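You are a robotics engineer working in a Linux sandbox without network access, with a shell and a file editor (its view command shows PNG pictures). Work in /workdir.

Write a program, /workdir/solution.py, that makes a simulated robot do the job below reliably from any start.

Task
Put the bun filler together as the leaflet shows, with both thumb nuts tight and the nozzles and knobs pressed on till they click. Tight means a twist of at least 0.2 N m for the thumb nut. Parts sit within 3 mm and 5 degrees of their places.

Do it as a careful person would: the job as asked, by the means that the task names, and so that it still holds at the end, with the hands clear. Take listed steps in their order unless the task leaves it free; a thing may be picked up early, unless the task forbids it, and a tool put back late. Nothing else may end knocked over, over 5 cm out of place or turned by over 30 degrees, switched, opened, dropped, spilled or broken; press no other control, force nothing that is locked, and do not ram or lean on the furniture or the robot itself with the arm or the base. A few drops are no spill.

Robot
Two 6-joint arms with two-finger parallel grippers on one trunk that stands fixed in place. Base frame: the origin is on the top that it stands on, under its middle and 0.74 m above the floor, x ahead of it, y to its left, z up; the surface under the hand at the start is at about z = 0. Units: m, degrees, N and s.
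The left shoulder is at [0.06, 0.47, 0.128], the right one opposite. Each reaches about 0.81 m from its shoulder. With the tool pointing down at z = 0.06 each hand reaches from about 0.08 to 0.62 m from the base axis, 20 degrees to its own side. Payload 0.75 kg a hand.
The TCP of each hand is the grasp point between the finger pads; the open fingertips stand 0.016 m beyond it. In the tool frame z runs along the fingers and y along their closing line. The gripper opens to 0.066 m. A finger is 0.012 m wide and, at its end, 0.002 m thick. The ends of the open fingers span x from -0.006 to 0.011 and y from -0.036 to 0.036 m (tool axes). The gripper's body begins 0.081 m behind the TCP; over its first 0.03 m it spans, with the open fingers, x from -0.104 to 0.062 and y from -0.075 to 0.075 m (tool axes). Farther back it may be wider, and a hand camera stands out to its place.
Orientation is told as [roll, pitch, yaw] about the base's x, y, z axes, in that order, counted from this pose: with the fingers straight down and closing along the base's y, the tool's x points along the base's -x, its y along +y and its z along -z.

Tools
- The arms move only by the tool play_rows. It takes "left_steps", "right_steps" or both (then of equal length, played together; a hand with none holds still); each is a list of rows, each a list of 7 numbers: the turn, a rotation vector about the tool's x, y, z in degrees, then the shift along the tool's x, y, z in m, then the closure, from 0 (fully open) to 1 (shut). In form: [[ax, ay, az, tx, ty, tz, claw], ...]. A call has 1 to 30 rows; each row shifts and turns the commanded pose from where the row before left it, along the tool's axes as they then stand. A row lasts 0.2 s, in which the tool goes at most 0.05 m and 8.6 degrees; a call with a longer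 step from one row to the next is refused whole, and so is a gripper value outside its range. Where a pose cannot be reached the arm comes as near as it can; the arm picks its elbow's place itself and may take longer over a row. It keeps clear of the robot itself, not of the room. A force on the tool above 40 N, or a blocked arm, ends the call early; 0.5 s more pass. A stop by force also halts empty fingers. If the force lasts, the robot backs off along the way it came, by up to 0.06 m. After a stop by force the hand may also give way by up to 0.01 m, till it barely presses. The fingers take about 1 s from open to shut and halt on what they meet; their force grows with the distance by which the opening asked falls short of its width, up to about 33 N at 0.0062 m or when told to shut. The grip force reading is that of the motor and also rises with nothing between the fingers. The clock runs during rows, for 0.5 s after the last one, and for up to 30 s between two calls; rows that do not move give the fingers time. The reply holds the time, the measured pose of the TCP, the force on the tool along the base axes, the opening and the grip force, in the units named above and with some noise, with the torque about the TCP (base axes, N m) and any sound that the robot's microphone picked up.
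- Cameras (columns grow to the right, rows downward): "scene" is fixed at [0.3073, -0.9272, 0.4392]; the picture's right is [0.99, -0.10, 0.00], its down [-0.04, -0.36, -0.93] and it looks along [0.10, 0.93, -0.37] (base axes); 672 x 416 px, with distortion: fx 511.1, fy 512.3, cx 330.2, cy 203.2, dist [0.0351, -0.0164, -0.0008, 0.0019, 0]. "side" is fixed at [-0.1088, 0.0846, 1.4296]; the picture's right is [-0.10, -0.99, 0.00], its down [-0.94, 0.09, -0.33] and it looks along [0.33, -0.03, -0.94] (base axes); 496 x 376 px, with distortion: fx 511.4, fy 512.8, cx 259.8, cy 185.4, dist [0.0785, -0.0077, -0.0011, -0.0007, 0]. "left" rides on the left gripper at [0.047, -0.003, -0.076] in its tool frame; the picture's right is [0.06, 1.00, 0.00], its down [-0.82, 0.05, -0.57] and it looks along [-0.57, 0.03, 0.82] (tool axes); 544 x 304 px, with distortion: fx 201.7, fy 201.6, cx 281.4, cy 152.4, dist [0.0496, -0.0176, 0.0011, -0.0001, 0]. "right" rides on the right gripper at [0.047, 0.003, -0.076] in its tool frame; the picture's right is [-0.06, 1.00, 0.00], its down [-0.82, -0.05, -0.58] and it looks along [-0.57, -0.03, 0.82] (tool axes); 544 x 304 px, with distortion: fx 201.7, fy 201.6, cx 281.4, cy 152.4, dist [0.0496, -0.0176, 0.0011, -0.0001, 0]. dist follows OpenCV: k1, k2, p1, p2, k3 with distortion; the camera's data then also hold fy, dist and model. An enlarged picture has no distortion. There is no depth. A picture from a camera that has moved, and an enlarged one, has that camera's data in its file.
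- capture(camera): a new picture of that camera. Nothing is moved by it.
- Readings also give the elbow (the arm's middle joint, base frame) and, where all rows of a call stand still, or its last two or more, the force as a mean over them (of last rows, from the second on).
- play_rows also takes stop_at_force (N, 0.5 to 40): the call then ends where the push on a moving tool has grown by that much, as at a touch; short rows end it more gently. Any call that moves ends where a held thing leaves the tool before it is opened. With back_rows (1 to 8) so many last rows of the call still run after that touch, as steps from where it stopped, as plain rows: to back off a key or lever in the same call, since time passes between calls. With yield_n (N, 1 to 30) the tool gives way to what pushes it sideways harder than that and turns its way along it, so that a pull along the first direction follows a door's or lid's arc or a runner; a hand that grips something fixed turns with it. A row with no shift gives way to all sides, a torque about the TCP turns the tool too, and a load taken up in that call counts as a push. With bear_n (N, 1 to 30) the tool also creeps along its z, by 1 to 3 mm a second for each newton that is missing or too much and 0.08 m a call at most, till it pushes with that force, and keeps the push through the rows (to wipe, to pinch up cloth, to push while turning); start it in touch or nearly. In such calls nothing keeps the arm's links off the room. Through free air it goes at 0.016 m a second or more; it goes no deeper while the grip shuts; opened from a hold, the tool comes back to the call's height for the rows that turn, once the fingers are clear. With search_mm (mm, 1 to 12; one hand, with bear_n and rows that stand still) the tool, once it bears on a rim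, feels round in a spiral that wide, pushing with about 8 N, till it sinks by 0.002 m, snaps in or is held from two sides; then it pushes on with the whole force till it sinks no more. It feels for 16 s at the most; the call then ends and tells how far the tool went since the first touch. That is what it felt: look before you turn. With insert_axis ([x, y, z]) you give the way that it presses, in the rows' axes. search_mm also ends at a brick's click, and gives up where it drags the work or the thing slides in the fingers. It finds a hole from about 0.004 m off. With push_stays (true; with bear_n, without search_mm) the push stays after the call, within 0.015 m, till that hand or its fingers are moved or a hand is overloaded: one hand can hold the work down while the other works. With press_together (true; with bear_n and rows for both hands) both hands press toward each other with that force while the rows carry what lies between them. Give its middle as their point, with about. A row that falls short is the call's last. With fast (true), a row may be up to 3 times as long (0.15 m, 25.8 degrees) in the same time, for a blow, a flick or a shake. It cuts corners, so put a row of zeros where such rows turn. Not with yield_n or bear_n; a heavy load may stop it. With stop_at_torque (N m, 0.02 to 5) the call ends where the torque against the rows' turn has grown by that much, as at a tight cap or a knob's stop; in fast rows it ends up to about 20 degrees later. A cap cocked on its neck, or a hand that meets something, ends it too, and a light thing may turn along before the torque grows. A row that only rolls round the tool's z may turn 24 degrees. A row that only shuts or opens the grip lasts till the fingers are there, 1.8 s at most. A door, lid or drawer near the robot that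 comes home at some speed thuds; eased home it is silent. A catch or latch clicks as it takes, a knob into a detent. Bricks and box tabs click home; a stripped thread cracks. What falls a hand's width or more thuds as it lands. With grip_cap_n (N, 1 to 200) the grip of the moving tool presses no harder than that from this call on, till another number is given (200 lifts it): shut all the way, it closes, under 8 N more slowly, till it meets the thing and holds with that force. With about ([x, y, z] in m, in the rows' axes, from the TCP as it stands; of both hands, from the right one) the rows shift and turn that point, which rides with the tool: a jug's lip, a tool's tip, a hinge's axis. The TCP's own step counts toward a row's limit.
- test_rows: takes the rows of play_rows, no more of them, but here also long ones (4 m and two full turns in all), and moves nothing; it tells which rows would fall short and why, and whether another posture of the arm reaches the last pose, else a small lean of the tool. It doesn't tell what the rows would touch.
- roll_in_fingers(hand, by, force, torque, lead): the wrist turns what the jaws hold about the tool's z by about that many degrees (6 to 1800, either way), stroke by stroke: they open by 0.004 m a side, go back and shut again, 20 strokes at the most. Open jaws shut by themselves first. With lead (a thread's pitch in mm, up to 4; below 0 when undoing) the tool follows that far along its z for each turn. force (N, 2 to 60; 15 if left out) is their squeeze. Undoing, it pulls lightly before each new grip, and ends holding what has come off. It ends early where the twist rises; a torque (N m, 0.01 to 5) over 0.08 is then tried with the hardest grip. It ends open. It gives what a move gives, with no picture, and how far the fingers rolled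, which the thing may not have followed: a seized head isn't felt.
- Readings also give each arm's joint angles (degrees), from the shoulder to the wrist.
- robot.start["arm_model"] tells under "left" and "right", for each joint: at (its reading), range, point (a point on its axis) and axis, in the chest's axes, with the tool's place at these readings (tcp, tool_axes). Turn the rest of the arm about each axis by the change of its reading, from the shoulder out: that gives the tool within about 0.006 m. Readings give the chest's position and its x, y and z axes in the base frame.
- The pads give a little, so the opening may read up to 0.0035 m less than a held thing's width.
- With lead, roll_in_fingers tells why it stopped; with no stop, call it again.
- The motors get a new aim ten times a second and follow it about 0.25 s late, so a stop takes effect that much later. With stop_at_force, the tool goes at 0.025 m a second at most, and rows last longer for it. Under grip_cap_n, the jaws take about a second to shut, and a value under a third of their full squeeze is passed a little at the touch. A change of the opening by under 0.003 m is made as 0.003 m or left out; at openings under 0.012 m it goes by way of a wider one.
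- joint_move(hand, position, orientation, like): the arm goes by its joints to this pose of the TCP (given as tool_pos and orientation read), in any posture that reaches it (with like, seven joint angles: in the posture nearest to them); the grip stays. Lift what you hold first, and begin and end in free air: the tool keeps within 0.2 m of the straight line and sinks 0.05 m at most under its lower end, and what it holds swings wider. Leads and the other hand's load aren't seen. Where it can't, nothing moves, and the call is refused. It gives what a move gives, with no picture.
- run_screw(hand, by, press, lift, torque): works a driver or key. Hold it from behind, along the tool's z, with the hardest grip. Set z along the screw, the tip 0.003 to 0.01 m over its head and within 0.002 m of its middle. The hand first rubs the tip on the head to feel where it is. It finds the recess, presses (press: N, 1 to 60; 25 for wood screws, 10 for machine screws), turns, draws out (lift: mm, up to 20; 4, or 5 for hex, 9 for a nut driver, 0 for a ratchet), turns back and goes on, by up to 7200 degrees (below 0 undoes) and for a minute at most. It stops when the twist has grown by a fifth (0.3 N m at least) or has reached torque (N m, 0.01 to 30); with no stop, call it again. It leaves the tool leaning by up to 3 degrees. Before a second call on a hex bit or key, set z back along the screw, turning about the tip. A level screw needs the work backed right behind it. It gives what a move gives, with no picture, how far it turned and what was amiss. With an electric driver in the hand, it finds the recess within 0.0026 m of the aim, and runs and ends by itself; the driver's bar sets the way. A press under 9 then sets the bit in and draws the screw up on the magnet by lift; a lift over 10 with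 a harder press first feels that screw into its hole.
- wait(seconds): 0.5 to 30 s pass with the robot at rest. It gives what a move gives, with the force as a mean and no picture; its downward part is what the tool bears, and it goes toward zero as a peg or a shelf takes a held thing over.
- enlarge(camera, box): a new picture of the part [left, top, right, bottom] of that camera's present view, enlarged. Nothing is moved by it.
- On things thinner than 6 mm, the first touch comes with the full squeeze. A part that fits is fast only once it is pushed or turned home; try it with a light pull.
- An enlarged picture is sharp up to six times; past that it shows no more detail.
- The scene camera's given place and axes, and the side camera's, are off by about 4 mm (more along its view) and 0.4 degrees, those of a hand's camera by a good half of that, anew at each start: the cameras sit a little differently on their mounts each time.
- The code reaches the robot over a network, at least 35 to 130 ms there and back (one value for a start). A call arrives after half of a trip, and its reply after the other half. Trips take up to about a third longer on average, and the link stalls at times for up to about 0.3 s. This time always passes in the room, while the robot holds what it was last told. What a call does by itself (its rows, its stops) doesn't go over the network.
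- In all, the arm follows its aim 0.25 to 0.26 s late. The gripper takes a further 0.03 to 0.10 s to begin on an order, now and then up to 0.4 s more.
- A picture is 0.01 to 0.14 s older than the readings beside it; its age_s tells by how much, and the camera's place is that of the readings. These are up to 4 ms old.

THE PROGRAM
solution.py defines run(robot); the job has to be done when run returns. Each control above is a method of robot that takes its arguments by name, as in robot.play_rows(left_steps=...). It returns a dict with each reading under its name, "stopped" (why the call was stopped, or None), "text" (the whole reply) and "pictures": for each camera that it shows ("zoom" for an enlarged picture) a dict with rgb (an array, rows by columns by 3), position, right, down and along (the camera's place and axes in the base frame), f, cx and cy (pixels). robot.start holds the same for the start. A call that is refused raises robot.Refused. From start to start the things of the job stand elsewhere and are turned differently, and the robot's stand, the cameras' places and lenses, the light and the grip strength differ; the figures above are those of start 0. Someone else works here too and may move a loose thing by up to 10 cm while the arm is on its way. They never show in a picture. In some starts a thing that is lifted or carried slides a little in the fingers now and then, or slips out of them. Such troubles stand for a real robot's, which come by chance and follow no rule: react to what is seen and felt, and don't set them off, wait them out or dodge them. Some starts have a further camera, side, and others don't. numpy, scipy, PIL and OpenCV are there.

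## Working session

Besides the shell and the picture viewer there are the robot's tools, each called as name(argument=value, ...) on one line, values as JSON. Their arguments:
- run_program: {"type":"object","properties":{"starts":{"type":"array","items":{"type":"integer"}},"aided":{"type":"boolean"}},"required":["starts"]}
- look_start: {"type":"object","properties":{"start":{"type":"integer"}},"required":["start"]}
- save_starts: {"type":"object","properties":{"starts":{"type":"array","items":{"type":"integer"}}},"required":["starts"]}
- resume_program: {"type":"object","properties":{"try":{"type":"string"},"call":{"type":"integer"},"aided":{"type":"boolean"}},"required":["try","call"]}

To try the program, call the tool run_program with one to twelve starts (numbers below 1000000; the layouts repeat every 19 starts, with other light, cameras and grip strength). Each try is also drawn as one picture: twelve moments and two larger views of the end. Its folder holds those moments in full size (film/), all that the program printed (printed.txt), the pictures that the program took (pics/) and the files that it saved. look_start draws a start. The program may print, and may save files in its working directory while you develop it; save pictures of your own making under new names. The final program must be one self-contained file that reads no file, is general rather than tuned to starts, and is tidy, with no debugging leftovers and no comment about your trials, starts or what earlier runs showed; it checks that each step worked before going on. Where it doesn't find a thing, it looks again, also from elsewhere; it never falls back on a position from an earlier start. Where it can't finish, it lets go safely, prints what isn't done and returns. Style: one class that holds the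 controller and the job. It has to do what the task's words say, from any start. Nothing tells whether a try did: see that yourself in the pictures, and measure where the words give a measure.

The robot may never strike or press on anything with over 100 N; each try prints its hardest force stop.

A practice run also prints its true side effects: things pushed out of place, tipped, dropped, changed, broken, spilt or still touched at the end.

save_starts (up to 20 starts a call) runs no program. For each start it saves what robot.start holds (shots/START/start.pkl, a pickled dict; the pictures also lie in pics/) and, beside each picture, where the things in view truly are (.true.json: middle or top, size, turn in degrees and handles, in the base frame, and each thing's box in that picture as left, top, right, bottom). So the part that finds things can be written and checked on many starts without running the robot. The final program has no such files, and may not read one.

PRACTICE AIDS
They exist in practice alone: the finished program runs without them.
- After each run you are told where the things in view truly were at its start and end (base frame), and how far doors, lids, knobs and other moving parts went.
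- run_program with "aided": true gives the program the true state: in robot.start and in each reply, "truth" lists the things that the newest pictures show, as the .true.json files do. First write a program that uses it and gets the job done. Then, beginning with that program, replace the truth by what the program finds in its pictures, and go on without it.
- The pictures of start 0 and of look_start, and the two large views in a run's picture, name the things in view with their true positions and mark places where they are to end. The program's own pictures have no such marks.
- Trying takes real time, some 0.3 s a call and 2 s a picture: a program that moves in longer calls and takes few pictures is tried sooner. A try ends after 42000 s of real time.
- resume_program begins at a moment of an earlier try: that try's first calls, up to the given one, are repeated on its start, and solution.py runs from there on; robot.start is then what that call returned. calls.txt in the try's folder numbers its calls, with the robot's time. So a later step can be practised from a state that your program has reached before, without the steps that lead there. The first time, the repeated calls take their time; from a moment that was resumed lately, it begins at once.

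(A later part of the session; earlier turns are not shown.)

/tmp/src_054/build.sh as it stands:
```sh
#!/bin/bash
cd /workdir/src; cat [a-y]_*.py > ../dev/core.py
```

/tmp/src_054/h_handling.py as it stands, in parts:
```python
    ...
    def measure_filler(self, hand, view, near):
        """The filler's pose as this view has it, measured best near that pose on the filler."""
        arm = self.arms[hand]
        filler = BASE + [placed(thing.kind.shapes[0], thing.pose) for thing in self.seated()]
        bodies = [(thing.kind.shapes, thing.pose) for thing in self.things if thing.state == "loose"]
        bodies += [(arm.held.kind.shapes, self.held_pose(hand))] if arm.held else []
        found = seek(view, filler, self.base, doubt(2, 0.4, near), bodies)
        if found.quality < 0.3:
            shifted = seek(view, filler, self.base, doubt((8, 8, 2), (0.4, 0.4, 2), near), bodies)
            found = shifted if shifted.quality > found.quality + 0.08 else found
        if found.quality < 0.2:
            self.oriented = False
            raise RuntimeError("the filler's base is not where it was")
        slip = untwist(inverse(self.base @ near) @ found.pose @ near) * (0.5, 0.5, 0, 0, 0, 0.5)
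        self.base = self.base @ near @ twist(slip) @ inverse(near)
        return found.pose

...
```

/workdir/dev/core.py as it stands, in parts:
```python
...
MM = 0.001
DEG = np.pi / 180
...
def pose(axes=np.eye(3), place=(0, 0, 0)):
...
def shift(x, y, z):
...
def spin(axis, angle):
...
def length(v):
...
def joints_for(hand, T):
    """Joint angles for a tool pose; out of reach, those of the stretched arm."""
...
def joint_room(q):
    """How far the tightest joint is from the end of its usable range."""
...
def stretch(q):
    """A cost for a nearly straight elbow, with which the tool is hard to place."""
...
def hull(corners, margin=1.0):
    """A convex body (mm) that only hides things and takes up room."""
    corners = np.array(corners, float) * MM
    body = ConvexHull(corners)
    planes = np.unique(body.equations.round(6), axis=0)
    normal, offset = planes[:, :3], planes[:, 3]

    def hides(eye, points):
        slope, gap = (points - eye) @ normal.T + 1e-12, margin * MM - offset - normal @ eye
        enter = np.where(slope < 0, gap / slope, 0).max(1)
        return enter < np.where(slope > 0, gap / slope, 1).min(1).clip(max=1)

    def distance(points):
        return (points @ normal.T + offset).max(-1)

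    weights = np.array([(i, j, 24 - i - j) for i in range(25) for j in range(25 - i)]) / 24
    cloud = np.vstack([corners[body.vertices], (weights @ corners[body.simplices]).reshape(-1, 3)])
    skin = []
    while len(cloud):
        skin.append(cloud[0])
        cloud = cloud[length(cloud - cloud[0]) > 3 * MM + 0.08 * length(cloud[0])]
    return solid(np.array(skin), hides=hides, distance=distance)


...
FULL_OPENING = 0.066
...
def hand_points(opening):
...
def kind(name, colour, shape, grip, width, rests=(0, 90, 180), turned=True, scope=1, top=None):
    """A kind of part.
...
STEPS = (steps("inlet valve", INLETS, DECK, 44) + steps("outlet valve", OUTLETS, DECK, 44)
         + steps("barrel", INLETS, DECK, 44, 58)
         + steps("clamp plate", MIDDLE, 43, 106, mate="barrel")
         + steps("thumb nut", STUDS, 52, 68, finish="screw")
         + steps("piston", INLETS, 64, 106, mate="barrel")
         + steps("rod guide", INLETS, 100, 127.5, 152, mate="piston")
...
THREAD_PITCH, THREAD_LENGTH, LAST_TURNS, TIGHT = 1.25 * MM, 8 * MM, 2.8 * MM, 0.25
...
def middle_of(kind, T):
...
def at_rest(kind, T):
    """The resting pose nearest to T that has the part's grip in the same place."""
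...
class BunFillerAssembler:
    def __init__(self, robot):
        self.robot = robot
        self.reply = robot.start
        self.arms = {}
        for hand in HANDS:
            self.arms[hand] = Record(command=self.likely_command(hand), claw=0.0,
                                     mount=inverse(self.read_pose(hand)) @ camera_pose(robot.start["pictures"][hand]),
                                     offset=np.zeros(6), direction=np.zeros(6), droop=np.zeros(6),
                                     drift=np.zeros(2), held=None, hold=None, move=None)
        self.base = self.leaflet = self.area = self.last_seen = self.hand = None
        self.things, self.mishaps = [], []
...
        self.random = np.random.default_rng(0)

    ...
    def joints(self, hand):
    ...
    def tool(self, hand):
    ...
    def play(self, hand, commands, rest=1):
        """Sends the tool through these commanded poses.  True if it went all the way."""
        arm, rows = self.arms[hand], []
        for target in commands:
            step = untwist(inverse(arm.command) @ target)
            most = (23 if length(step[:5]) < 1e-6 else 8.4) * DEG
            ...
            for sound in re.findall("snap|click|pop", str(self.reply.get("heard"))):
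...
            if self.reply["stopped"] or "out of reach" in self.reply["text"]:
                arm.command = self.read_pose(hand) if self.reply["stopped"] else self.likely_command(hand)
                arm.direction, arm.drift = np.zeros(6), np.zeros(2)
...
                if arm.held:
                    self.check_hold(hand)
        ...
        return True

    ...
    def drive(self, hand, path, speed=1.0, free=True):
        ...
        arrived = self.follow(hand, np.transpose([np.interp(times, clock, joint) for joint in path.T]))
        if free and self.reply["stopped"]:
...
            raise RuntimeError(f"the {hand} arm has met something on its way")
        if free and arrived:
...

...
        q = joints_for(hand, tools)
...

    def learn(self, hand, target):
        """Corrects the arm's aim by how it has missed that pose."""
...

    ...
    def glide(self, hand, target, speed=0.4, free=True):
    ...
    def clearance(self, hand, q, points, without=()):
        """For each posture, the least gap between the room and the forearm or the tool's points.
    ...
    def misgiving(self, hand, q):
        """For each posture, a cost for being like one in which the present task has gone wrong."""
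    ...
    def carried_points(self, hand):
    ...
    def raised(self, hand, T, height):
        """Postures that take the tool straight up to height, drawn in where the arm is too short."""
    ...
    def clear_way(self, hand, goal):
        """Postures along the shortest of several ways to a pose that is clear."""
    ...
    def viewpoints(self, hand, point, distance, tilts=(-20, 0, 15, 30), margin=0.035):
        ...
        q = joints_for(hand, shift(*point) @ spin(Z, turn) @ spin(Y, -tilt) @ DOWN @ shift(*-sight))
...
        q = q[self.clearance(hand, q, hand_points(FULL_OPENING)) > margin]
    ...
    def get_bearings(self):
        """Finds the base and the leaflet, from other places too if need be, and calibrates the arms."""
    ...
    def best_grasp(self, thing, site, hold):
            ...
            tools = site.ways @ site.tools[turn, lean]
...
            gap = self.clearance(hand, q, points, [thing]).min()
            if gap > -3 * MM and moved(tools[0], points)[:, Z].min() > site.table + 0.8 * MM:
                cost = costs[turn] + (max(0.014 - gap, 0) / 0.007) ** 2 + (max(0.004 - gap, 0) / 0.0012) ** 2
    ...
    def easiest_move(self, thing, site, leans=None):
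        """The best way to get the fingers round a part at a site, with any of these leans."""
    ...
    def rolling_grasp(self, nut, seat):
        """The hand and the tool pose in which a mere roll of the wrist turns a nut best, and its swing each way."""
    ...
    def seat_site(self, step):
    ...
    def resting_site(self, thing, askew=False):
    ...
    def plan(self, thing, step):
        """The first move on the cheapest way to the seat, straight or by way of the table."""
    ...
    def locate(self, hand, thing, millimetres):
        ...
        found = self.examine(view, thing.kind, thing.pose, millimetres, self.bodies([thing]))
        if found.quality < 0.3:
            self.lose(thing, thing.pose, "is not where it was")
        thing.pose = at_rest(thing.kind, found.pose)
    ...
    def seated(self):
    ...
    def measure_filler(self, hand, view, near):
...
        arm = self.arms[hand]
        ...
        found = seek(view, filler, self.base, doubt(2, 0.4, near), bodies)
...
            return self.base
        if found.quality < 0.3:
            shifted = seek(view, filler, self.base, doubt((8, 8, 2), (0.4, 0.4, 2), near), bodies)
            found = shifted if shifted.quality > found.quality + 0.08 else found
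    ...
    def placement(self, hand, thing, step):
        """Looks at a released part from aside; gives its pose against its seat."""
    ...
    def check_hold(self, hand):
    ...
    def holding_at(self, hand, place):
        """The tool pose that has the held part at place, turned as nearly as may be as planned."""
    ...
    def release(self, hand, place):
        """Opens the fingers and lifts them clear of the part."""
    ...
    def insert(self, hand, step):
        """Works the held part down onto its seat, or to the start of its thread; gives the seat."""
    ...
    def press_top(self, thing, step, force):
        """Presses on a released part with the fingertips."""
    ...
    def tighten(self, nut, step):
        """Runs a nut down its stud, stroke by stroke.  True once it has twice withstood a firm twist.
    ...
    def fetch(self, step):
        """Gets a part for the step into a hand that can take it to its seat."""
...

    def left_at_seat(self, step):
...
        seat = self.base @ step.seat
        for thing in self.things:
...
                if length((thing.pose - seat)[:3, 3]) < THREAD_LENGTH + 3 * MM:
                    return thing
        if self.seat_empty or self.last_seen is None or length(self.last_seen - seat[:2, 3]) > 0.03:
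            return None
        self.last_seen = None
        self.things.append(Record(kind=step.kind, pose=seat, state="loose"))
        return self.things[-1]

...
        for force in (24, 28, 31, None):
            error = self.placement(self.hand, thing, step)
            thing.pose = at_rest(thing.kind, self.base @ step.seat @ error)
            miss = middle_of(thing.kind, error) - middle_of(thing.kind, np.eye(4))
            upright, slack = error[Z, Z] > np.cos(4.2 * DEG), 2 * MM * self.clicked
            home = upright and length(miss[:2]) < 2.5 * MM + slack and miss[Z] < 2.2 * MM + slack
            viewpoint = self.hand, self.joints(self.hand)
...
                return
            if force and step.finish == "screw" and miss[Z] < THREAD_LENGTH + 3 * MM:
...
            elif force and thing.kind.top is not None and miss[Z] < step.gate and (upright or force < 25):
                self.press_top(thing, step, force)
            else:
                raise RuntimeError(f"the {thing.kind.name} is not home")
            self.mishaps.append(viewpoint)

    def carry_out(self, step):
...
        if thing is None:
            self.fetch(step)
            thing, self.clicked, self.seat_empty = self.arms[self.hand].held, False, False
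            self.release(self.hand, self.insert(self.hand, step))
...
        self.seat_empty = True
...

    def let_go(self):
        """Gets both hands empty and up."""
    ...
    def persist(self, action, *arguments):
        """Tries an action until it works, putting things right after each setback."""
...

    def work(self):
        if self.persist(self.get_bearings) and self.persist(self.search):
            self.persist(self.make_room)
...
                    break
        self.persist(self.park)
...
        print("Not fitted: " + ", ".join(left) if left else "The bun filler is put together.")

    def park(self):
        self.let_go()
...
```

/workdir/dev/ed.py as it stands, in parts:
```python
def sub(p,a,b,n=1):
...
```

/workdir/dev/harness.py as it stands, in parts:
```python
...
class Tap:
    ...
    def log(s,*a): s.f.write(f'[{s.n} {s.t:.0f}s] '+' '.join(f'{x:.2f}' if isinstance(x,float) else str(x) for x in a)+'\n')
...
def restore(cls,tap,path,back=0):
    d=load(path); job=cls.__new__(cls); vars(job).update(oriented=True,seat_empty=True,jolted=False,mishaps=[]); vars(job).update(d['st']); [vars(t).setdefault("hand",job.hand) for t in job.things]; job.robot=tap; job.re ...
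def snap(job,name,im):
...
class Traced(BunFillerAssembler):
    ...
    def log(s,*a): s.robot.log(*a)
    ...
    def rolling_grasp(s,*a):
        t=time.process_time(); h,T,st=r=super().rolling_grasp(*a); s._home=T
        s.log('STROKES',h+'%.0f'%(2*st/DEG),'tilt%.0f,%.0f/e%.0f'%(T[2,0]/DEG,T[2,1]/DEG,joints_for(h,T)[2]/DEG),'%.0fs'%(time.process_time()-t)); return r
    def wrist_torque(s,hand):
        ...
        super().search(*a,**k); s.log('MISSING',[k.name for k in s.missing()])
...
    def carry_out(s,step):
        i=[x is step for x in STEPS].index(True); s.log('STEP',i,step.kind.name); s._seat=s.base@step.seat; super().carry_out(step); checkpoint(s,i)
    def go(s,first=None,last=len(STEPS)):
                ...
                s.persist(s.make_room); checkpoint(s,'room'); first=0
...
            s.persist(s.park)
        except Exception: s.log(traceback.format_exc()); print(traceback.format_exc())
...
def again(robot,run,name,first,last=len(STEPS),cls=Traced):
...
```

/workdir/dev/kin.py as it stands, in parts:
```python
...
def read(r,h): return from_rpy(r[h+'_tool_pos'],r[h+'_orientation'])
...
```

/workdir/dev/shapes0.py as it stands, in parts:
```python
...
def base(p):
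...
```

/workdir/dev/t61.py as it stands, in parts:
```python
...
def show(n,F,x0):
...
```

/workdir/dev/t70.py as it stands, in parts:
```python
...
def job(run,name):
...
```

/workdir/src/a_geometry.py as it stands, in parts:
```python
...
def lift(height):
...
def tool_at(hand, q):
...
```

```bash
cd /workdir; diff <(cat /tmp/src_054/[a-y]_*.py) dev/core.py | head -40; cat > /tmp/e.py <<'E'
from ed import sub
sub('a','2 * MM + 0.08 * length(cloud[0])]','3 * MM + 0.08 * length(cloud[0])]')
# exit path
sub('g','''            q = joints_for(hand, tools)
            gap = self.clearance(hand, q, points, [thing]).min()
''','''            q = np.vstack([joints_for(hand, tools), self.raised(hand, tools[-2], tools[-1, Z, 3] + 0.07)[1::2]])
            gap = self.clearance(hand, q, points, [thing]).min()
''')
# back off
sub('d','''        if free and self.reply["stopped"]:
            raise RuntimeError''','''        if free and self.reply["stopped"]:
            self.back_off(hand, tools[0])
            raise RuntimeError''')
sub('d','''    def learn(self, hand, target):''','''    def back_off(self, hand, origin):
        """Moves a stopped tool a little, to where it has most room, and rather toward where it came from."""
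        tools = spin(Z, np.arange(8) * np.pi / 4) @ shift(0.015, 0, 0)
        tools = pose(place=tools[:, :3, 3]) @ self.tool(hand)
        q = joints_for(hand, tools)
        merit = self.clearance(hand, q, self.carried_points(hand)) - 0.2 * length((tools - origin)[:, :3, 3])
        self.glide(hand, tools[np.argmax(merit - (joint_room(q) < 0))], 0.2, free=False)

    def learn(self, hand, target):''')
sub('d','''        self.oriented, self.clicked, self.seat_empty = False, False, True
''','''        self.oriented, self.clicked, self.jolted, self.seat_empty = False, False, False, True
''')
sub('d','''                self.clicked = sound != "pop"
''','''                self.clicked, self.jolted = sound != "pop", self.jolted or sound == "pop"
''')
sub('d','''                arm.direction, arm.drift = np.zeros(6), np.zeros(2)
                if arm.held:''','''                arm.direction, arm.drift = np.zeros(6), np.zeros(2)
                self.jolted |= "force on the tool" in (self.reply["stopped"] or "")
                if arm.held:''')
# viewpoints
sub('e','q = q[(joint_room(q) > 4 * DEG) & (self.misgiving(hand, q) < 3)]','q = q[(joint_room(q) > 4 * DEG) & (stretch(q) < 2) & (self.misgiving(hand, q) < 3)]')
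# lid
sub('h','''        """The filler's pose as this view has it, measured best near that pose on the filler."""''','''        """The filler's pose as this view has it, measured best near that pose on the filler, if it shows."""''')
sub('h','''        if found.quality < 0.3:
            shifted''','''        if found.extent < 100:
            return self.base
        if found.quality < 0.3:
            shifted''')
s=open('/workdir/src/h_handling.py').read()
a=s.index('    def left_at_seat'); b=s.index('    def let_go')
s=s[:a]+'''    def left_at_seat(self, step):
        """A part that is on its stud or has clicked, or one that was lost over the seat and so may stand there."""
        seat = self.base @ step.seat
        for thing in self.things:
            if thing.state == "loose" and thing.kind is step.kind and (step.finish == "screw" or self.clicked):
                if length((thing.pose - seat)[:3, 3]) < THREAD_LENGTH + 3 * MM:
                    return thing
        if self.seat_empty or self.last_seen is None or length(self.last_seen - seat[:2, 3]) > 0.03:
            return None
        self.last_seen = None
        self.things.append(Record(kind=step.kind, pose=seat, state="loose"))
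        return self.things[-1]

    def secure(self, thing, step, proven=False):
        """Makes sure that a released part is home: by sight, and by its click or its twist unless already proven."""
        for force in (24, 28, 31, None):
            error = self.placement(self.hand, thing, step)
            thing.pose = at_rest(thing.kind, self.base @ step.seat @ error)
            miss = middle_of(thing.kind, error) - middle_of(thing.kind, np.eye(4))
            upright, slack = error[Z, Z] > np.cos(4.2 * DEG), 2 * MM * self.clicked
            home = upright and length(miss[:2]) < 2.5 * MM + slack and miss[Z] < 2.2 * MM + slack
            viewpoint = self.hand, self.joints(self.hand)
            if home and (proven or step.finish == "set" or step.finish == "click" and self.clicked):
                thing.state, thing.pose, thing.hand = "seated", step.seat, self.hand
                return
            if force and step.finish == "screw" and miss[Z] < THREAD_LENGTH + 3 * MM:
                proven = self.tighten(thing, step)
            elif force and thing.kind.top is not None and miss[Z] < step.gate and (upright or force < 25):
                self.press_top(thing, step, force)
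            else:
                raise RuntimeError(f"the {thing.kind.name} is not home")
            self.mishaps.append(viewpoint)

    def carry_out(self, step):
        thing = self.left_at_seat(step)
        if thing is None:
            self.fetch(step)
            thing, self.clicked, self.seat_empty = self.arms[self.hand].held, False, False
            self.release(self.hand, self.insert(self.hand, step))
        self.secure(thing, step)
        self.seat_empty = True

    def fitted(self, step):
        """The part that is seated for that step, or None."""
        return next((thing for thing in self.seated()
                     if thing.kind is step.kind and np.array_equal(thing.pose, step.seat)), None)

    def open_steps(self):
        return [step for step in STEPS if not self.fitted(step)]

    def review(self):
        """Makes sure again of the seated parts that have nothing on top of them."""
        clicked, tops = self.clicked, []
        for step in filter(self.fitted, STEPS[::-1]):
            if all(length((step.seat - top)[:2, 3]) > 0.03 for top in tops):
                self.hand, self.clicked = self.fitted(step).hand, False
                self.secure(self.fitted(step), step, proven=True)
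            tops.append(step.seat)
        self.clicked, self.jolted = clicked, False

    def advance(self):
        """Carries out the first open step, once all that a setback has put in doubt is settled."""
        if not self.oriented:
            self.get_bearings()
        if self.jolted:
            self.review()
        for step in self.open_steps()[:1]:
            self.carry_out(step)

'''+s[b:]
a=s.index('    def work(self)'); b=s.index('    def park')
s=s[:a]+'''    def work(self):
        if self.persist(self.get_bearings) and self.persist(self.search):
            self.persist(self.make_room)
            for _ in range(2 * len(STEPS)):
                if not (self.open_steps() or self.jolted) or not self.persist(self.advance):
                    break
        self.persist(self.park)
        left = [step.kind.name for step in self.open_steps()]
        print("Not fitted: " + ", ".join(left) if left else "The bun filler is put together.")

'''+s[b:]
open('/workdir/src/h_handling.py','w').write(s)
# harness
sub('/workdir/dev/harness.py','''            for i in range(first,last):
                if not s.persist(s.carry_out,STEPS[i]): s.log('FAILED',i); print('FAILED',i); break
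            else: s.log('DONE',last)
''','''            nxt=lambda:[any(x is y for y in s.open_steps()) for x in STEPS]+[True]
            for _ in range(38):
                i=nxt().index(True)
                if i>=last and not s.jolted: s.log('DONE',last); break
                if not s.persist(s.advance): s.log('FAILED',i); print('FAILED',i); break
''')
sub('/workdir/dev/harness.py','vars(job).update(oriented=True,seat_empty=True,mishaps=[]); vars(job).update(d[\'st\']);','vars(job).update(oriented=True,seat_empty=True,jolted=False,mishaps=[]); vars(job).update(d[\'st\']); [vars(t).setdefault("hand",job.hand) for t in job.things];')
sub('/workdir/dev/harness.py','''    def carry_out(s,step):''','''    def review(s):
        s.log('PRINT review'); super().review(); s.log('PRINT reviewed')
    def carry_out(s,step):''')
E
PYTHONPATH=dev:$PYTHONPATH python /tmp/e.py && bash src/build.sh; awk 'length>120' dev/core.py; cd dev; python t70.py | head -3; grep -h -B3 "left the tool\|not between" ../runs/05[24]*/log.txt | cut -c1-170 | head -60
```

```text
321c321
<     weights = np.array([(i, j, 12 - i - j) for i in range(13) for j in range(13 - i)]) / 12
---
>     weights = np.array([(i, j, 24 - i - j) for i in range(25) for j in range(25 - i)]) / 24
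326c326
<         cloud = cloud[length(cloud - cloud[0]) > 3 * MM + 0.14 * length(cloud[0])]
---
>         cloud = cloud[length(cloud - cloud[0]) > 2 * MM + 0.08 * length(cloud[0])]
909c909,912
<         """For each posture, the least gap between the room and the forearm or the tool's points."""
---
>         """For each posture, the least gap between the room and the forearm or the tool's points.
> 
>         Points far behind the grip get a wider berth, as the tool's lean is only roughly known.
>         """
913,914c916,917
<         cloud = moved(tool, points)
<         return np.min([self.gaps(cloud, without).min(1), cloud[:, points[:, Z] < -0.04, Z].min(1),
---
>         cloud, berth = moved(tool, points), np.clip(-0.045 * points[:, Z], 0, 4 * MM)
>         return np.min([(self.gaps(cloud, without, 0.044) - berth).min(1), cloud[:, points[:, Z] < -0.04, Z].min(1),
190 373 719
PLAN knob [505. -20.  -0.] right 15/15 cost 9.5 to seat 3s
3.2124457359313965
[298 479s]      measure_filler seek q0.42 e568 [-3.1 -5.5  1.6 -0.4 -0.2  0.2]
[298 479s]   SINK True [22.8 24.4  1.8] F [-7.8, 9.4, 15.4]
[299 481s] STOP stopped in row 3 (left hand): the force on the tool passed its limit at 40 N (the readings are from after the 
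[299 481s] PRINT Setback: the outlet valve is not between the fingers
--
[1259 1664s]    settle True 2 [-1.1 -0.3 -0. ]
[1260 1664s]      locate seek q0.43 e127 [ 0.1 -0.2 -0.2 -0.  -0.1  0. ]
[1261 1666s]    settle True 1 [ 0.2 -0.1 -0.2]
[1263 1669s] STOP stopped in row 4 (right hand): the held thing left the tool; the commanded pose is now the measured one
[1263 1669s] PRINT Setback: the nozzle is not between the fingers
--
[364 580s]    settle True 1 [0.  0.4 0.7]
[365 580s]      locate seek q0.61 e206 [-0.6 -0.1  0.7 -0.1  0.2  0. ]
[366 581s]    settle True 1 [-0.3 -0.1  0.1]
[368 584s] STOP stopped in row 4 (right hand): the held thing left the tool; the commanded pose is now the measured one
[368 584s] PRINT Setback: the thumb nut is not between the fingers
--
[275 463s]    settle True 1 [1.  0.5 1.1]
[276 463s]      locate seek q0.60 e258 [ 0.4 -0.1  0.7 -0.3 -0.6  0. ]
[277 465s]    settle True 1 [-0.4 -0.4 -0.7]
[279 468s] STOP stopped in row 4 (left hand): the held thing left the tool; the commanded pose is now the measured one
[279 468s] PRINT Setback: the barrel is not between the fingers
--
[347 566s]    settle True 1 [-0.4 -0.8  0.4]
[348 566s]      locate seek q0.60 e290 [-0.3  0.  -0.4 -0.  -0.  -0. ]
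[349 568s]    settle True 1 [ 1.1  0.3 -0.1]
[351 571s] STOP stopped in row 4 (left hand): the held thing left the tool; the commanded pose is now the measured one
[351 571s] PRINT Setback: the clamp plate is not between the fingers
--
[384 624s]      measure_hold fit q0.69 e287 [-0.1 -0.4 -0.4  0.1  0.2  0.1]
[384 624s]      measure_hold seek q0.69 e287 [-0.1 -0.4 -0.4  0.2  0.2  0.1]
[384 624s]    hold [ 2.1  0.4 12.7] axis [-4.8  0.1] w 55.50
[385 627s] STOP stopped in row 5 (right hand): the held thing left the tool; the commanded pose is now the measured one
[385 627s] PRINT Setback: the clamp plate is not between the fingers
--
[401 645s]      measure_hold fit q0.69 e292 [-0.   0.4 -0.4 -0.1  0.   0.1]
[401 645s]      measure_hold seek q0.69 e292 [-0.   0.4 -0.4 -0.1  0.   0.1]
[401 645s]    hold [ 2.2  0.4 11.7] axis [0.  0.1] w 55.20
[402 647s] STOP stopped in row 4 (right hand): the held thing left the tool; the commanded pose is now the measured one
[402 647s] PRINT Setback: the clamp plate is not between the fingers
--
[346 520s]      measure_hold seek q0.57 e155 [-0.3 -0.1  0.1 -0.6  1.5  0. ]
[346 520s]    hold [ 2.9  0.  11.5] axis [-6.1  0. ] w 26.10
[346 520s] checkpoint pre7
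[347 522s] STOP stopped in row 6 (right hand): the held thing left the tool; the commanded pose is now the measured one
[347 522s] PRINT Setback: the thumb nut is not between the fingers
--
[341 539s]    settle True 1 [-0.9 -0.1  1.4]
[342 539s]      locate seek q0.76 e277 [ 0.2 -0.3 -0.6 -0.2  0.2 -0. ]
[343 541s]    settle True 1 [-1.  -0.8 -0.4]
[345 544s] STOP stopped in row 4 (right hand): the held thing left the tool; the commanded pose is now the measured one
[345 544s] PRINT Setback: the clamp plate is not between the fingers
--
[1015 1357s]    settle True 1 [-0.4  0.5 -0.6]
[1016 1357s]      locate seek q0.43 e167 [-0.1  0.1  0.4  0.5  0.2  0. ]
[1017 1358s]    settle True 1 [0.2 0.5 0.5]
[1019 1362s] STOP stopped in row 4 (right hand): the held thing left the tool; the commanded pose is now the measured one
[1019 1362s] PRINT Setback: the nozzle is not between the fingers
```

```bash
cd /workdir; grep -l "SINK True \[ *22.8" runs/05*/log.txt; f=$(grep -l "SINK True \[ *22.8" runs/05*/log.txt|head -1); grep -B45 "SINK True \[ *22.8" $f | cut -c1-150 | tr -s ' '; grep -c STOP runs/05[24]*/log.txt
```

```text
runs/052_start192/log.txt
[234 400s] measure_hold fit q0.62 e169 [ 0. -0. -1.8 0.2 -1. -0. ]
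[234 400s] measure_hold seek q0.62 e169 [ 0.1 0. -1.9 0.1 -1. -0. ]
[234 400s] hold [ 4.8 -0. 13.3] axis [-21.2 0.2] w 10.70
[234 400s] measure_filler seek q0.34 e505 [-1.1 1.1 2.4 -0.1 0.4 -0.5]
[236 402s] settle True 2 [-0.6 -1. -0.9]
[237 404s] stir from [ 0.3 -0. 6.2] F [5.2, 6.2, 10.3]
[239 408s] bear 9 [0.4 0.6 0.7] [ 0.6 -0.4 5.9] F [-3.3, -3.0, 10.0] 10.70
[240 410s] bear 15 [0.4 0.4 0.7] [ 0.4 -0.4 5.9] F [7.1, 8.8, 18.9] 10.70
[240 410s] SINK False [ 0.4 -0.4 5.9] F [7.1, 8.8, 18.9]
[243 412s] measure_hold fit q0.62 e169 [-1. -0.3 0.4 -1.2 3.8 0. ]
[243 412s] measure_hold seek q0.64 e171 [-1. -0.3 0.2 -1.5 4.8 0. ]
[243 412s] hold [ 4.6 -0. 12.9] axis [-25.2 0.3] w 10.70
[243 412s] measure_filler seek q0.36 e488 [-0.1 1. 1.5 -0. 0.2 -0.3]
[246 416s] settle True 3 [ 0.5 -0.1 -0.7]
[247 417s] stir from [ 1.1 -1. 4.9] F [4.3, 4.0, 5.2]
[249 421s] bear 9 [ 0.1 -0.9 -0.7] [-0.9 -0.2 3.2] F [8.0, 7.0, 10.4] 10.70
[250 423s] bear 15 [-0.7 -2.2 -3.6] [-2.3 0.4 0.2] F [-1.3, -0.3, 11.0] 10.70
[250 423s] SINK True [-2.3 0.4 0.2] F [-1.3, -0.3, 11.0]
[256 429s] PRESS 16 False 6:-0.8,-2.0,-0.3/13 8:-0.6,-1.8,-0.5/15 11:-0.6,-1.8,-0.4/14 14:-0.6,-1.8,-0.4/12 16:-0.7,-1.9,-0.4/16 0:-0.7,-1.7,-1.1/9
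[262 435s] measure_filler seek q0.36 e948 [-0.4 0.5 1.4 -0.2 -0.1 0. ]
[262 435s] placement fit q0.46 e204 [ 0.3 -0.3 -0.6 -0. -0.9 0. ]
[262 435s] placement seek q0.53 e210 [ 1.2 -0.7 -4.6 -2. -4.3 -0. ]
[262 435s] PLACED outlet valve [ 0.8 -0.4 -0.1 -2. -4.3 -0. ] clicked False 
[267 444s] measure_filler seek q0.39 e1007 [ 0.2 -1.2 -0.2 -0. -0.4 0.3]
[269 447s] settle True 2 [ 0.5 -1. -1.1]
[278 456s] PRESS 24 False 6:-1.2,0.9,1.7/8 9:-1.2,0.8,1.5/11 12:-1.1,0.9,1.3/18 15:-1.6,2.0,1.1/15 18:-1.5,2.3,0.9/21 21:-1.9,3.6,0.5/25 24:-2.5,4.2
[283 461s] measure_filler seek q0.47 e1318 [-0.4 -0.3 -0.4 -0.1 0.3 0. ]
[283 461s] placement fit q0.54 e210 [ 0.5 -0.6 1. -0.5 0.8 0. ]
[283 461s] placement seek q0.60 e216 [ 0.7 -0.5 -1.3 -4. 5.2 0. ]
[283 461s] PLACED outlet valve [-0.5 -1.4 1.1 -4. 5.2 0. ] clicked False 
[283 461s] PRINT Setback: the outlet valve is not home
[286 465s] STEP 3 outlet valve
[286 465s] PLAN outlet valve [490. 1. 37.] left 25/25 cost 10.7 to seat 0s
[286 465s] PICK outlet valve left [490. 1. 37.] cost 10.65 slant 0.00 lean 25.00
[289 468s] locate seek q0.68 e110 [ 0.3 -0.5 0.7 -5.5 -2.7 0. ]
[290 470s] settle True 1 [ 0.3 -0.3 1. ]
[291 470s] locate seek q0.64 e109 [ 1. -2. 0.1 -5.4 -3. 0. ]
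[292 471s] settle True 1 [-0.1 0.2 -0.2]
[295 474s] measure_hold fit q0.51 e64 [ 2.5 -2.7 -1.5 -3.6 -3. -0. ]
[295 474s] measure_hold seek q0.63 e67 [ 1.8 -2. 0.5 -8. -7.8 -0. ]
[295 474s] hold [ 2.6 -0.1 10.6] axis [-13.7 0.2] w 10.70
[298 479s] measure_hold fit q0.57 e136 [-1. 1.2 1.5 2. 1.9 0. ]
[298 479s] measure_hold seek q0.57 e134 [-1.1 1.3 1.6 2.1 2.1 0. ]
[298 479s] hold [3.1 0. 8.9] axis [-16.5 0.1] w 10.70
[298 479s] measure_filler seek q0.42 e568 [-3.1 -5.5 1.6 -0.4 -0.2 0.2]
[298 479s] SINK True [22.8 24.4 1.8] F [-7.8, 9.4, 15.4]
runs/052_start190/log.txt:0
runs/052_start191/log.txt:0
runs/052_start192/log.txt:2
runs/052_start193/log.txt:0
runs/052_start194/log.txt:0
runs/052_start195/log.txt:1
runs/052_start200/log.txt:0
runs/052_start202/log.txt:0
runs/052_start203/log.txt:1
runs/052_start204/log.txt:0
runs/052_start206/log.txt:3
runs/052_start207/log.txt:0
runs/054_start380/log.txt:0
runs/054_start382/log.txt:2
runs/054_start385/log.txt:0
runs/054_start386/log.txt:0
runs/054_start387/log.txt:0
runs/054_start388/log.txt:0
runs/054_start389/log.txt:0
runs/054_start390/log.txt:0
runs/054_start391/log.txt:0
runs/054_start394/log.txt:0
runs/054_start395/log.txt:11
runs/054_start398/log.txt:2
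```

```bash
cd /workdir; cat > dev/t72.py <<'E'
from t70 import *
import glob,importlib.util
def sim(j):
    out=[]
    for thing in list(j.things):
        site,present=j.resting_site(thing,askew=True),j.things
        turn=max(n for n,s in enumerate(STEPS) if s.kind is thing.kind)
        move=j.easiest_move(thing,site)
        j.things=present+[Record(kind=s.kind,pose=s.seat,state='seated') for s in STEPS[:turn]]
        later,j.things=j.easiest_move(thing,site),present
        if later.cost>max(move.cost+2,8): out.append(f'MOVE {thing.kind.name} {move.cost:.1f}->{later.cost:.1f}')
        elif later.cost>10: out.append(f'hard {thing.kind.name} {move.cost:.1f}->{later.cost:.1f}')
    seats=[]
    present=j.things
    for n,s in enumerate(STEPS):
        j.things=[Record(kind=x.kind,pose=x.seat,state='seated') for x in STEPS[:n]]
        th=Record(kind=s.kind,pose=j.base@s.seat,state='held')
        c=j.easiest_move(th,j.seat_site(s)).cost
        if s.finish=='screw':
            try: h,T,sw=j.rolling_grasp(th,j.base@s.seat); seats.append(f'{c:.0f}({2*sw/DEG:.0f})'); continue
            except RuntimeError: seats.append('NOROLL'); continue
        seats.append(f'{c:.0f}')
    j.things=present
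    return out,' '.join(seats)
for d in sorted(glob.glob('/workdir/runs/05[24]_start*'))[int(sys.argv[1])::2]:
    j=job(d.split('/')[-1],'search'); j.log=lambda *a:None; t=time.time()
    print(d.split('/')[-1],*sim(j),f'{time.time()-t:.0f}s',flush=True)
E
cd dev; export OMP_NUM_THREADS=1 OPENBLAS_NUM_THREADS=1; (python t72.py 0 > /tmp/n0.txt &  python t72.py 1 > /tmp/n1.txt; wait); sort /tmp/n0.txt /tmp/n1.txt
```

```text
052_start190 [] 4 3 3 3 2 1 2 4(32) 1(120) 3 2 4 3 2 4 3 1 1 1 8s
052_start191 [] 3 3 3 3 1 1 2 3(32) 1(120) 2 2 3 2 1 4 2 1 1 1 34s
052_start192 ['hard knob 17.9->17.9'] 3 4 4 6 1 2 3 2(48) 1(120) 3 4 3 4 3 4 5 5 9 1 17s
052_start193 [] 3 3 3 3 1 1 2 2(48) 1(120) 2 1 3 2 1 3 2 1 1 2 7s
052_start194 [] 3 3 3 3 1 1 1 2(48) 2(120) 1 2 2 2 1 2 3 1 1 1 8s
052_start195 [] 3 3 3 3 1 1 1 2(56) 1(120) 2 1 2 2 1 3 2 1 1 1 7s
052_start200 [] 4 3 3 3 2 1 3 5(40) 1(120) 4 3 4 3 3 6 4 2 1 1 6s
052_start202 [] 4 3 3 3 2 1 3 11(24) 1(120) 4 3 5 3 3 5 4 2 1 1 10s
052_start203 [] 3 3 3 3 1 1 2 2(48) 1(120) 2 1 3 2 1 3 2 1 1 2 19s
052_start204 [] 4 3 3 3 2 1 3 4(40) 1(120) 3 2 4 3 3 5 3 2 1 1 16s
052_start206 ['MOVE push bar 9.3->40.2'] 3 3 3 3 1 1 2 2(48) 1(120) 2 1 3 2 1 3 2 1 1 1 8s
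052_start207 [] 3 3 3 3 1 1 2 2(48) 1(120) 2 1 3 2 1 3 2 1 1 2 9s
054_start380 [] 4 3 3 3 2 1 2 4(32) 1(120) 3 2 4 3 2 4 3 1 1 1 8s
054_start382 [] 3 4 4 6 1 2 3 2(48) 1(120) 3 4 3 4 3 4 5 5 9 1 13s
054_start385 [] 3 3 3 3 1 1 1 2(56) 1(120) 2 1 2 2 1 3 2 1 1 1 7s
054_start386 [] 3 4 3 3 2 2 4 3(40) 1(120) 3 3 3 4 4 4 5 1 1 1 9s
054_start387 [] 3 3 3 3 1 1 2 2(56) 1(120) 2 1 3 2 1 3 2 1 1 1 9s
054_start388 [] 3 3 3 3 1 1 1 2(56) 1(120) 2 1 2 2 1 3 2 1 1 1 10s
054_start389 [] 3 4 3 3 1 2 2 2(40) 1(120) 2 3 3 4 3 3 5 1 2 1 11s
054_start390 [] 4 3 3 3 2 1 3 5(40) 1(120) 4 3 4 3 3 6 4 2 1 1 7s
054_start391 [] 3 3 3 3 1 1 2 3(32) 1(120) 2 2 3 2 1 3 2 1 1 1 21s
054_start394 [] 4 3 3 3 2 1 3 4(40) 1(120) 3 2 4 3 3 5 3 2 1 1 16s
054_start395 [] 3 3 3 3 1 1 2 2(48) 1(120) 2 1 3 2 1 3 2 1 1 2 16s
054_start398 [] 3 3 3 3 1 1 2 2(56) 1(120) 2 1 3 2 1 3 2 1 1 1 19s
```

```bash
cd /workdir; cat > dev/t71.py <<'E'
from t70 import *
h='right'
j=job('054_start395','14')
k=[t for t in j.things if t.kind.name=='knob' and t.state=='loose'][0]
m=j.plan(k,STEPS[15]); print(show(m.take), joints_for(h,m.take)/DEG)
for H in (.14,.2,.26):
    q=j.raised(h,lift(.025)@m.take,H)
    print(' ',H,(j.clearance(h,q,hand_points(.02),[k])/MM).round(1),(tool_at(h,q)[:,:3,3]/MM).round()[[0,3,6]].tolist())
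j=job('054_start395','pre15'); T=j.arms[h].move.take;print(show(T), joints_for(h,T)/DEG)
for H in (.14,.2,.26):
    q=j.raised(h,lift(.025)@T,H)
    print(' ',H,(j.clearance(h,q,hand_points(.02),[k])/MM).round(1),(tool_at(h,q)[:,:3,3]/MM).round()[[0,3,6]].tolist())
p=j.clear_way(h,lift(STEPS[15].over+.022)@j.holding_at(h,j.base@STEPS[15].seat))
print((j.clearance(h,p,j.carried_points(h))/MM).round(1)); print((tool_at(h,p)[:8,:3,3]/MM).round())
E
cd dev; python t71.py
```

```text
PLAN knob [505. -20.  -0.] right 15/15 cost 9.5 to seat 3s
[506.16 -21.54  21.71 -62.91 155.91  19.33] [42.51 56.52 39.43  8.94 69.48 -3.5 ]
  0.14 [ 9.9 10.1  8.5  9.5 18.3 19.4 24.6] [[504.0, -23.0, 60.0], [497.0, -30.0, 100.0], [487.0, -39.0, 140.0]]
  0.2 [ 8.9  7.8 18.1 21.7 28.3 33.9 38.3] [[503.0, -25.0, 69.0], [489.0, -37.0, 134.0], [468.0, -56.0, 200.0]]
  0.26 [10.3 14.9 23.7 31.1 38.1 40.  40. ] [[501.0, -26.0, 77.0], [479.0, -47.0, 169.0], [443.0, -79.0, 260.0]]
[280.38 -72.79  30.15 -87.81 152.1    3.83] [61.02 23.99 95.75 -0.11 55.26  1.07]
  0.14 [40. 40. 40. 40. 40. 40. 40.] [[280.0, -73.0, 67.0], [280.0, -73.0, 104.0], [280.0, -73.0, 140.0]]
  0.2 [40. 40. 40. 40. 40. 40. 40.] [[280.0, -73.0, 76.0], [280.0, -73.0, 138.0], [280.0, -73.0, 200.0]]
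  0.26 [40. 40. 40. 40. 40. 40. 40.] [[280.0, -73.0, 84.0], [280.0, -73.0, 172.0], [280.0, -73.0, 260.0]]
[40.  40.  40.  40.  40.  40.  40.  40.  40.  40.  40.  40.  40.  40.  40.  38.4 32.2 26.9 23.  21.7 18.7 17.5 20.  23. ]
[[280. -72.  61.]
 [280. -72.  76.]
 [280. -72.  91.]
 [280. -72. 107.]
 [280. -72. 120.]
 [280. -72. 133.]
 [284. -72. 142.]
 [292. -72. 145.]]
```

```bash
cd /workdir; grep "checkpoint 14\|checkpoint 17" runs/054_start395/log.txt runs/054_start387/log.txt; cat > solution.py <<'E'
import sys; sys.path.insert(0,'/workdir/dev')
from harness import *
class J(Traced):
    def carry_out(s,step):
        super().carry_out(step)
        if step is STEPS[15]: s.jolted=True
def run(robot): again(robot,'054_start395','14',15,16,cls=J)
E
```

```text
runs/054_start395/log.txt:[934 1313s] checkpoint 14
runs/054_start395/log.txt:[1427 1930s] checkpoint 17
runs/054_start387/log.txt:[1009 1417s] checkpoint 14
runs/054_start387/log.txt:[1136 1604s] checkpoint 17
```

resume_program(try="054_start395", call=934)

```text
start 395: the program ran to its end; ended at 1439 s after 97 calls; force stops 0; side effects: none; picture: runs/057_start395/film.png
truly, at the start (base frame, m): filler base middle [0.398, -0.03, 0.076], turned -90.0 degrees; inlet valve middle [0.213, -0.082, 0.011], turned -26.0 degrees; outlet valve middle [0.256, -0.064, 0.011], turned 71.0 degrees; pump barrel middle [0.256, 0.114, 0.035], turned -77.0 degrees; piston middle [0.244, -0.181, 0.044], turned 4.0 degrees; rod guide middle [0.521, -0.413, 0.008], turned -122.0 degrees; inlet valve middle [0.325, -0.354, 0.011], turned -81.0 degrees; outlet valve middle [0.258, 0.01, 0.011], turned 113.0 degrees; pump barrel middle [0.494, 0.199, 0.035], turned -130.0 degrees; piston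 middle [0.28, -0.243, 0.044], turned 5.0 degrees; rod guide middle [0.137, -0.088, 0.008], turned 172.0 degrees; clamp plate middle [0.307, 0.347, 0.005], turned 21.0 degrees; push bar middle [0.346, 0.202, 0.007], turned 169.0 degrees; hopper lid middle [0.518, 0.351, 0.018], turned -103.0 degrees; thumb nut middle [0.278, -0.122, 0.011], turned 0.0 degrees; nozzle middle [0.263, -0.406, 0.018], turned 82.0 degrees
truly, at the end (base frame, m): filler base middle [0.397, -0.03, 0.076], turned -90.0 degrees; inlet valve middle [0.416, -0.063, 0.047], turned -56.0 degrees; outlet valve middle [0.359, -0.063, 0.047], turned 56.0 degrees; pump barrel middle [0.415, -0.063, 0.071], turned -105.0 degrees; piston middle [0.414, -0.117, 0.108], turned -11.0 degrees; rod guide middle [0.415, -0.117, 0.108], turned -78.0 degrees; inlet valve middle [0.416, -0.116, 0.047], turned -66.0 degrees; outlet valve middle [0.359, -0.117, 0.047], turned 98.0 degrees; pump barrel middle [0.414, -0.117, 0.071], turned 165.0 degrees; piston middle [0.414, -0.063, 0.108], turned 11.0 degrees; rod guide middle [0.414, -0.063, 0.108], turned 160.0 degrees; clamp plate middle [0.415, -0.09, 0.048], turned -90.0 degrees; push bar middle [0.414, -0.09, 0.135], turned 90.0 degrees; hopper lid middle [0.518, 0.351, 0.018], turned -103.0 degrees; thumb nut middle [0.415, -0.175, 0.063], turned 36.0 degrees; nozzle middle [0.359, -0.063, 0.07], turned -149.0 degrees
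```

```bash
cd /workdir; ./lg 057 395 | cut -c1-150 | grep -v "measure_hold\|placement seek"
```

```text
[934 1313s] STEP 15 knob
[934 1313s] PLAN knob [505. -20. -0.] right 15/15 cost 9.5 to seat 3s
[934 1313s] PICK knob right [505. -20. -0.] cost 9.52 slant 7.97 lean 15.00
[937 1320s] locate seek q0.75 e137 [-2.3 0.7 1.2 0.4 -0. 0.]
[939 1323s] settle True 2 [0.9 0.2 -2.]
[940 1323s] locate seek q0.73 e137 [-0. 0. -0. 0.5 -0.1 0.]
[941 1324s] settle True 1 [1.2 0.8 1.1]
[944 1327s] hold [4.9 0.2 12.3] axis [-14.5 3.6] w 20.00
[944 1327s] checkpoint pre15
[947 1331s] hold [4.9 0.2 12.6] axis [-15.2 3.9] w 20.00
[947 1331s] measure_filler seek q0.51 e1566 [-0.1 1.3 0.1 0.7 0.3 0.]
[947 1331s] measure_seat fit q0.85 e52 [0. 0.3 0. -0.3 0. 0.]
[948 1333s] settle True 1 [0.1 0.4 0.2]
[949 1335s] SINK True [-0.4 0.9 5.1] F [1.1, 0.6, 3.4]
[950 1336s] TEXT ['heard: snap'] ['heard']
[951 1337s] PRESS 28 True 6:1.9,0.6,0.8/13 0:2.0,0.6,0.7/13
[957 1344s] measure_filler seek q0.56 e1573 [-1.2 1.6 -0.4 0.8 0.2 0.2]
[957 1344s] placement fit q0.72 e273 [1. 0.7 1.6 -0.8 0.5 0.]
[957 1344s] PLACED knob [-0.1 0.7 0.5 -0.8 0.5 0.] clicked True 
[957 1344s] checkpoint 15
[957 1344s] PRINT review
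[961 1346s] measure_filler seek q0.55 e1563 [-1. 1.5 -0.5 0.7 0.3 0.2]
[961 1346s] placement fit q0.71 e275 [1. 0.8 1.6 -0.8 0.4 0.]
[961 1346s] PLACED knob [-0.1 0.8 0.5 -0.8 0.4 0.] clicked False 
[965 1349s] measure_filler seek q0.57 e746 [1.4 1.2 -0. 0.6 -0.2 -0.2]
[965 1349s] placement fit q0.70 e276 [1.2 -0.6 0.7 0.8 1.2 -0.]
[965 1349s] PLACED knob [-0.2 -0.6 -0.6 0.8 1.2 -0.] clicked False 
[969 1353s] measure_filler seek q0.53 e2536 [0.4 1.9 1.1 0.3 0. 0.1]
[969 1353s] placement fit q0.75 e367 [0.2 0.5 -0.4 -0.4 -0.8 0.]
[969 1353s] PLACED thumb nut [0.2 0.5 -0.5 -0.4 -0.8 0.] clicked False 
[973 1359s] measure_filler seek q0.58 e1753 [0.4 -0.4 0.1 -0.3 0.1 0.2]
[973 1359s] placement fit q0.73 e425 [-0.3 0.1 0.1 -0.8 -0.4 -0.]
[973 1359s] PLACED thumb nut [-0.2 -0.2 0.5 -0.8 -0.4 -0.] clicked False 
[977 1362s] measure_filler seek q0.55 e2014 [0.1 0.6 0.6 -0.5 -0. -0.3]
[977 1362s] placement fit q0.61 e202 [0.6 -0.1 0.2 0.2 -0.8 -0.]
[977 1362s] PLACED outlet valve [0.6 0. 0. 0.2 -0.8 -0.] clicked False 
[981 1365s] measure_filler seek q0.55 e2090 [0.1 -0.2 1.1 -0.3 0.2 0.2]
[981 1365s] placement fit q0.67 e206 [-0.5 0. 0.4 0.2 -0.4 -0.]
[981 1365s] PLACED outlet valve [-0.5 0. 0.4 0.2 -0.4 -0.] clicked False 
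[981 1365s] PRINT reviewed
[981 1365s] STEP 16 nozzle
[981 1365s] PLAN nozzle [391. -337. 18.] right 5/5 cost 19.3 to [255. -234. 18.] 0s
[981 1365s] PLAN nozzle [263. -439. 19.] right -40/50 cost 17.5 to [205. 50. 0.] 0s
[981 1365s] PICK nozzle right [263. -439. 19.] cost 17.53 slant 0.00 lean -40.00
[984 1372s] locate seek q0.64 e164 [1. 1. 0.2 0.1 -0.2 -0.]
[985 1374s] settle True 1 [0.1 -0.1 0.6]
[986 1374s] locate seek q0.59 e187 [-0.4 -0. 0. -0.2 -0.2 -0.]
[987 1376s] settle True 1 [0.6 -0. -0.2]
[990 1379s] hold [3.8 -0. 12.] axis [-49.9 -0.6] w 7.00
[992 1385s] hold [3.7 -0.1 12.1] axis [-50.1 -1.1] w 7.00
[995 1391s] PLAN nozzle [391. -337. 18.] right 5/5 cost 19.4 to [255. -209. 18.] 0s
[995 1391s] PLAN nozzle [207. 51. 0.] right 5/5 cost 2.1 to seat 0s
[995 1391s] PICK nozzle right [207. 51. 0.] cost 2.10 slant 0.00 lean 5.00
[998 1396s] locate seek q0.63 e195 [0.6 -0.6 -0.6 0.3 0.4 0.]
[999 1398s] settle True 1 [0.4 0.9 0.9]
[1000 1398s] locate seek q0.63 e194 [-0.5 0.5 0.2 0.2 -0.2 -0.]
[1001 1400s] settle True 1 [0.4 -0.4 0.4]
[1004 1402s] hold [2.7 0.5 10.9] axis [-4.9 0.5] w 7.00
[1004 1402s] checkpoint pre16
[1007 1406s] hold [2.9 0.5 10.8] axis [-4.8 0.6] w 7.00
[1007 1406s] measure_filler seek q0.53 e1267 [0.1 -0.5 0. -0.4 0.2 0.2]
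[1008 1408s] settle True 1 [-0.7 0.4 -0.]
[1011 1411s] settle True 3 [-0.2 0.2 0.1]
[1012 1412s] stir from [-1. 0.3 5.8] F [3.3, 4.5, 13.6]
[1013 1416s] SINK True [-0.8 0.2 5.2] F [3.1, 4.0, 12.7]
[1019 1422s] TEXT ['heard: snap'] ['heard']
[1020 1423s] PRESS 28 True 6:0.4,0.9,4.7/16 9:0.3,0.9,4.7/14 12:0.4,0.9,4.6/16 14:0.4,0.8,4.5/20 17:0.5,0.3,4.0/19 20:0.6,-0.1,0.5/22 0:0.5,0.4,0.3/12
[1026 1431s] measure_filler seek q0.58 e2457 [-0.4 -0.2 0.4 -0.4 0.2 -0.]
[1026 1431s] placement fit q0.60 e397 [-0.2 0.4 -0.2 0.2 1. -0.]
[1026 1431s] PLACED nozzle [-0.2 0.1 0.2 0.2 1. -0.] clicked True 
[1026 1431s] checkpoint 16
[1026 1431s] DONE 16
[1031 1439s] checkpoint end
```

```bash
cd /workdir; cat > dev/dropper.py <<'E'
from harness import *
class Dropper(Traced):
    """Practice only: lets go of each part once, early in its carry."""
    chance=1.0
    def carry_out(s,step):
        i=[x is step for x in STEPS].index(True); d=s.__dict__.setdefault('_tried',set())
        s._wait=None
        if i not in d:
            d.add(i); r=np.random.default_rng(i+int(abs(s.base[0,3])*1e6))
            if r.random()<s.chance: s._wait=int(r.integers(2)); s._rows=int(r.integers(3,7))
        super().carry_out(step)
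    def play(s,hand,commands,rest=1):
        a=s.arms[hand]
        if a.held and len(commands)>=2 and getattr(s,'_wait',None) is not None:
            if s._wait>0: s._wait-=1
            else:
                s._wait=None; k=min(s._rows,len(commands)-1); thing=a.held
                super().play(hand,commands[:k],0)
                a.held=None; claw=a.claw; a.claw=float(np.clip(1-(thing.kind.width+.012)/FULL_OPENING,0,1))
                super().play(hand,commands[k:k+1],2); a.claw=claw
                s.log('PRINT DROPPED',thing.kind.name,(s.tool(hand)[:3,3]/MM).round())
                super().play(hand,[],3); a.held=thing; s.check_hold(hand); return False
        return super().play(hand,commands,rest)
    def search(s,*a,**k):
        n=len(s.things); super().search(*a,**k)
        if n>5:
            for t in s.things[n:]: s.log('PRINT FOUND',t.kind.name,(middle_of(t.kind,t.pose)/MM).round(),'tilt%.0f'%(np.arccos(np.clip(t.pose[2,2],-1,1))/DEG))
E
cat > solution.py <<'E'
import sys; sys.path.insert(0,'/workdir/dev')
from dropper import *
def run(robot): Dropper(Tap(robot)).go()
E
```

```text
(no output)
```

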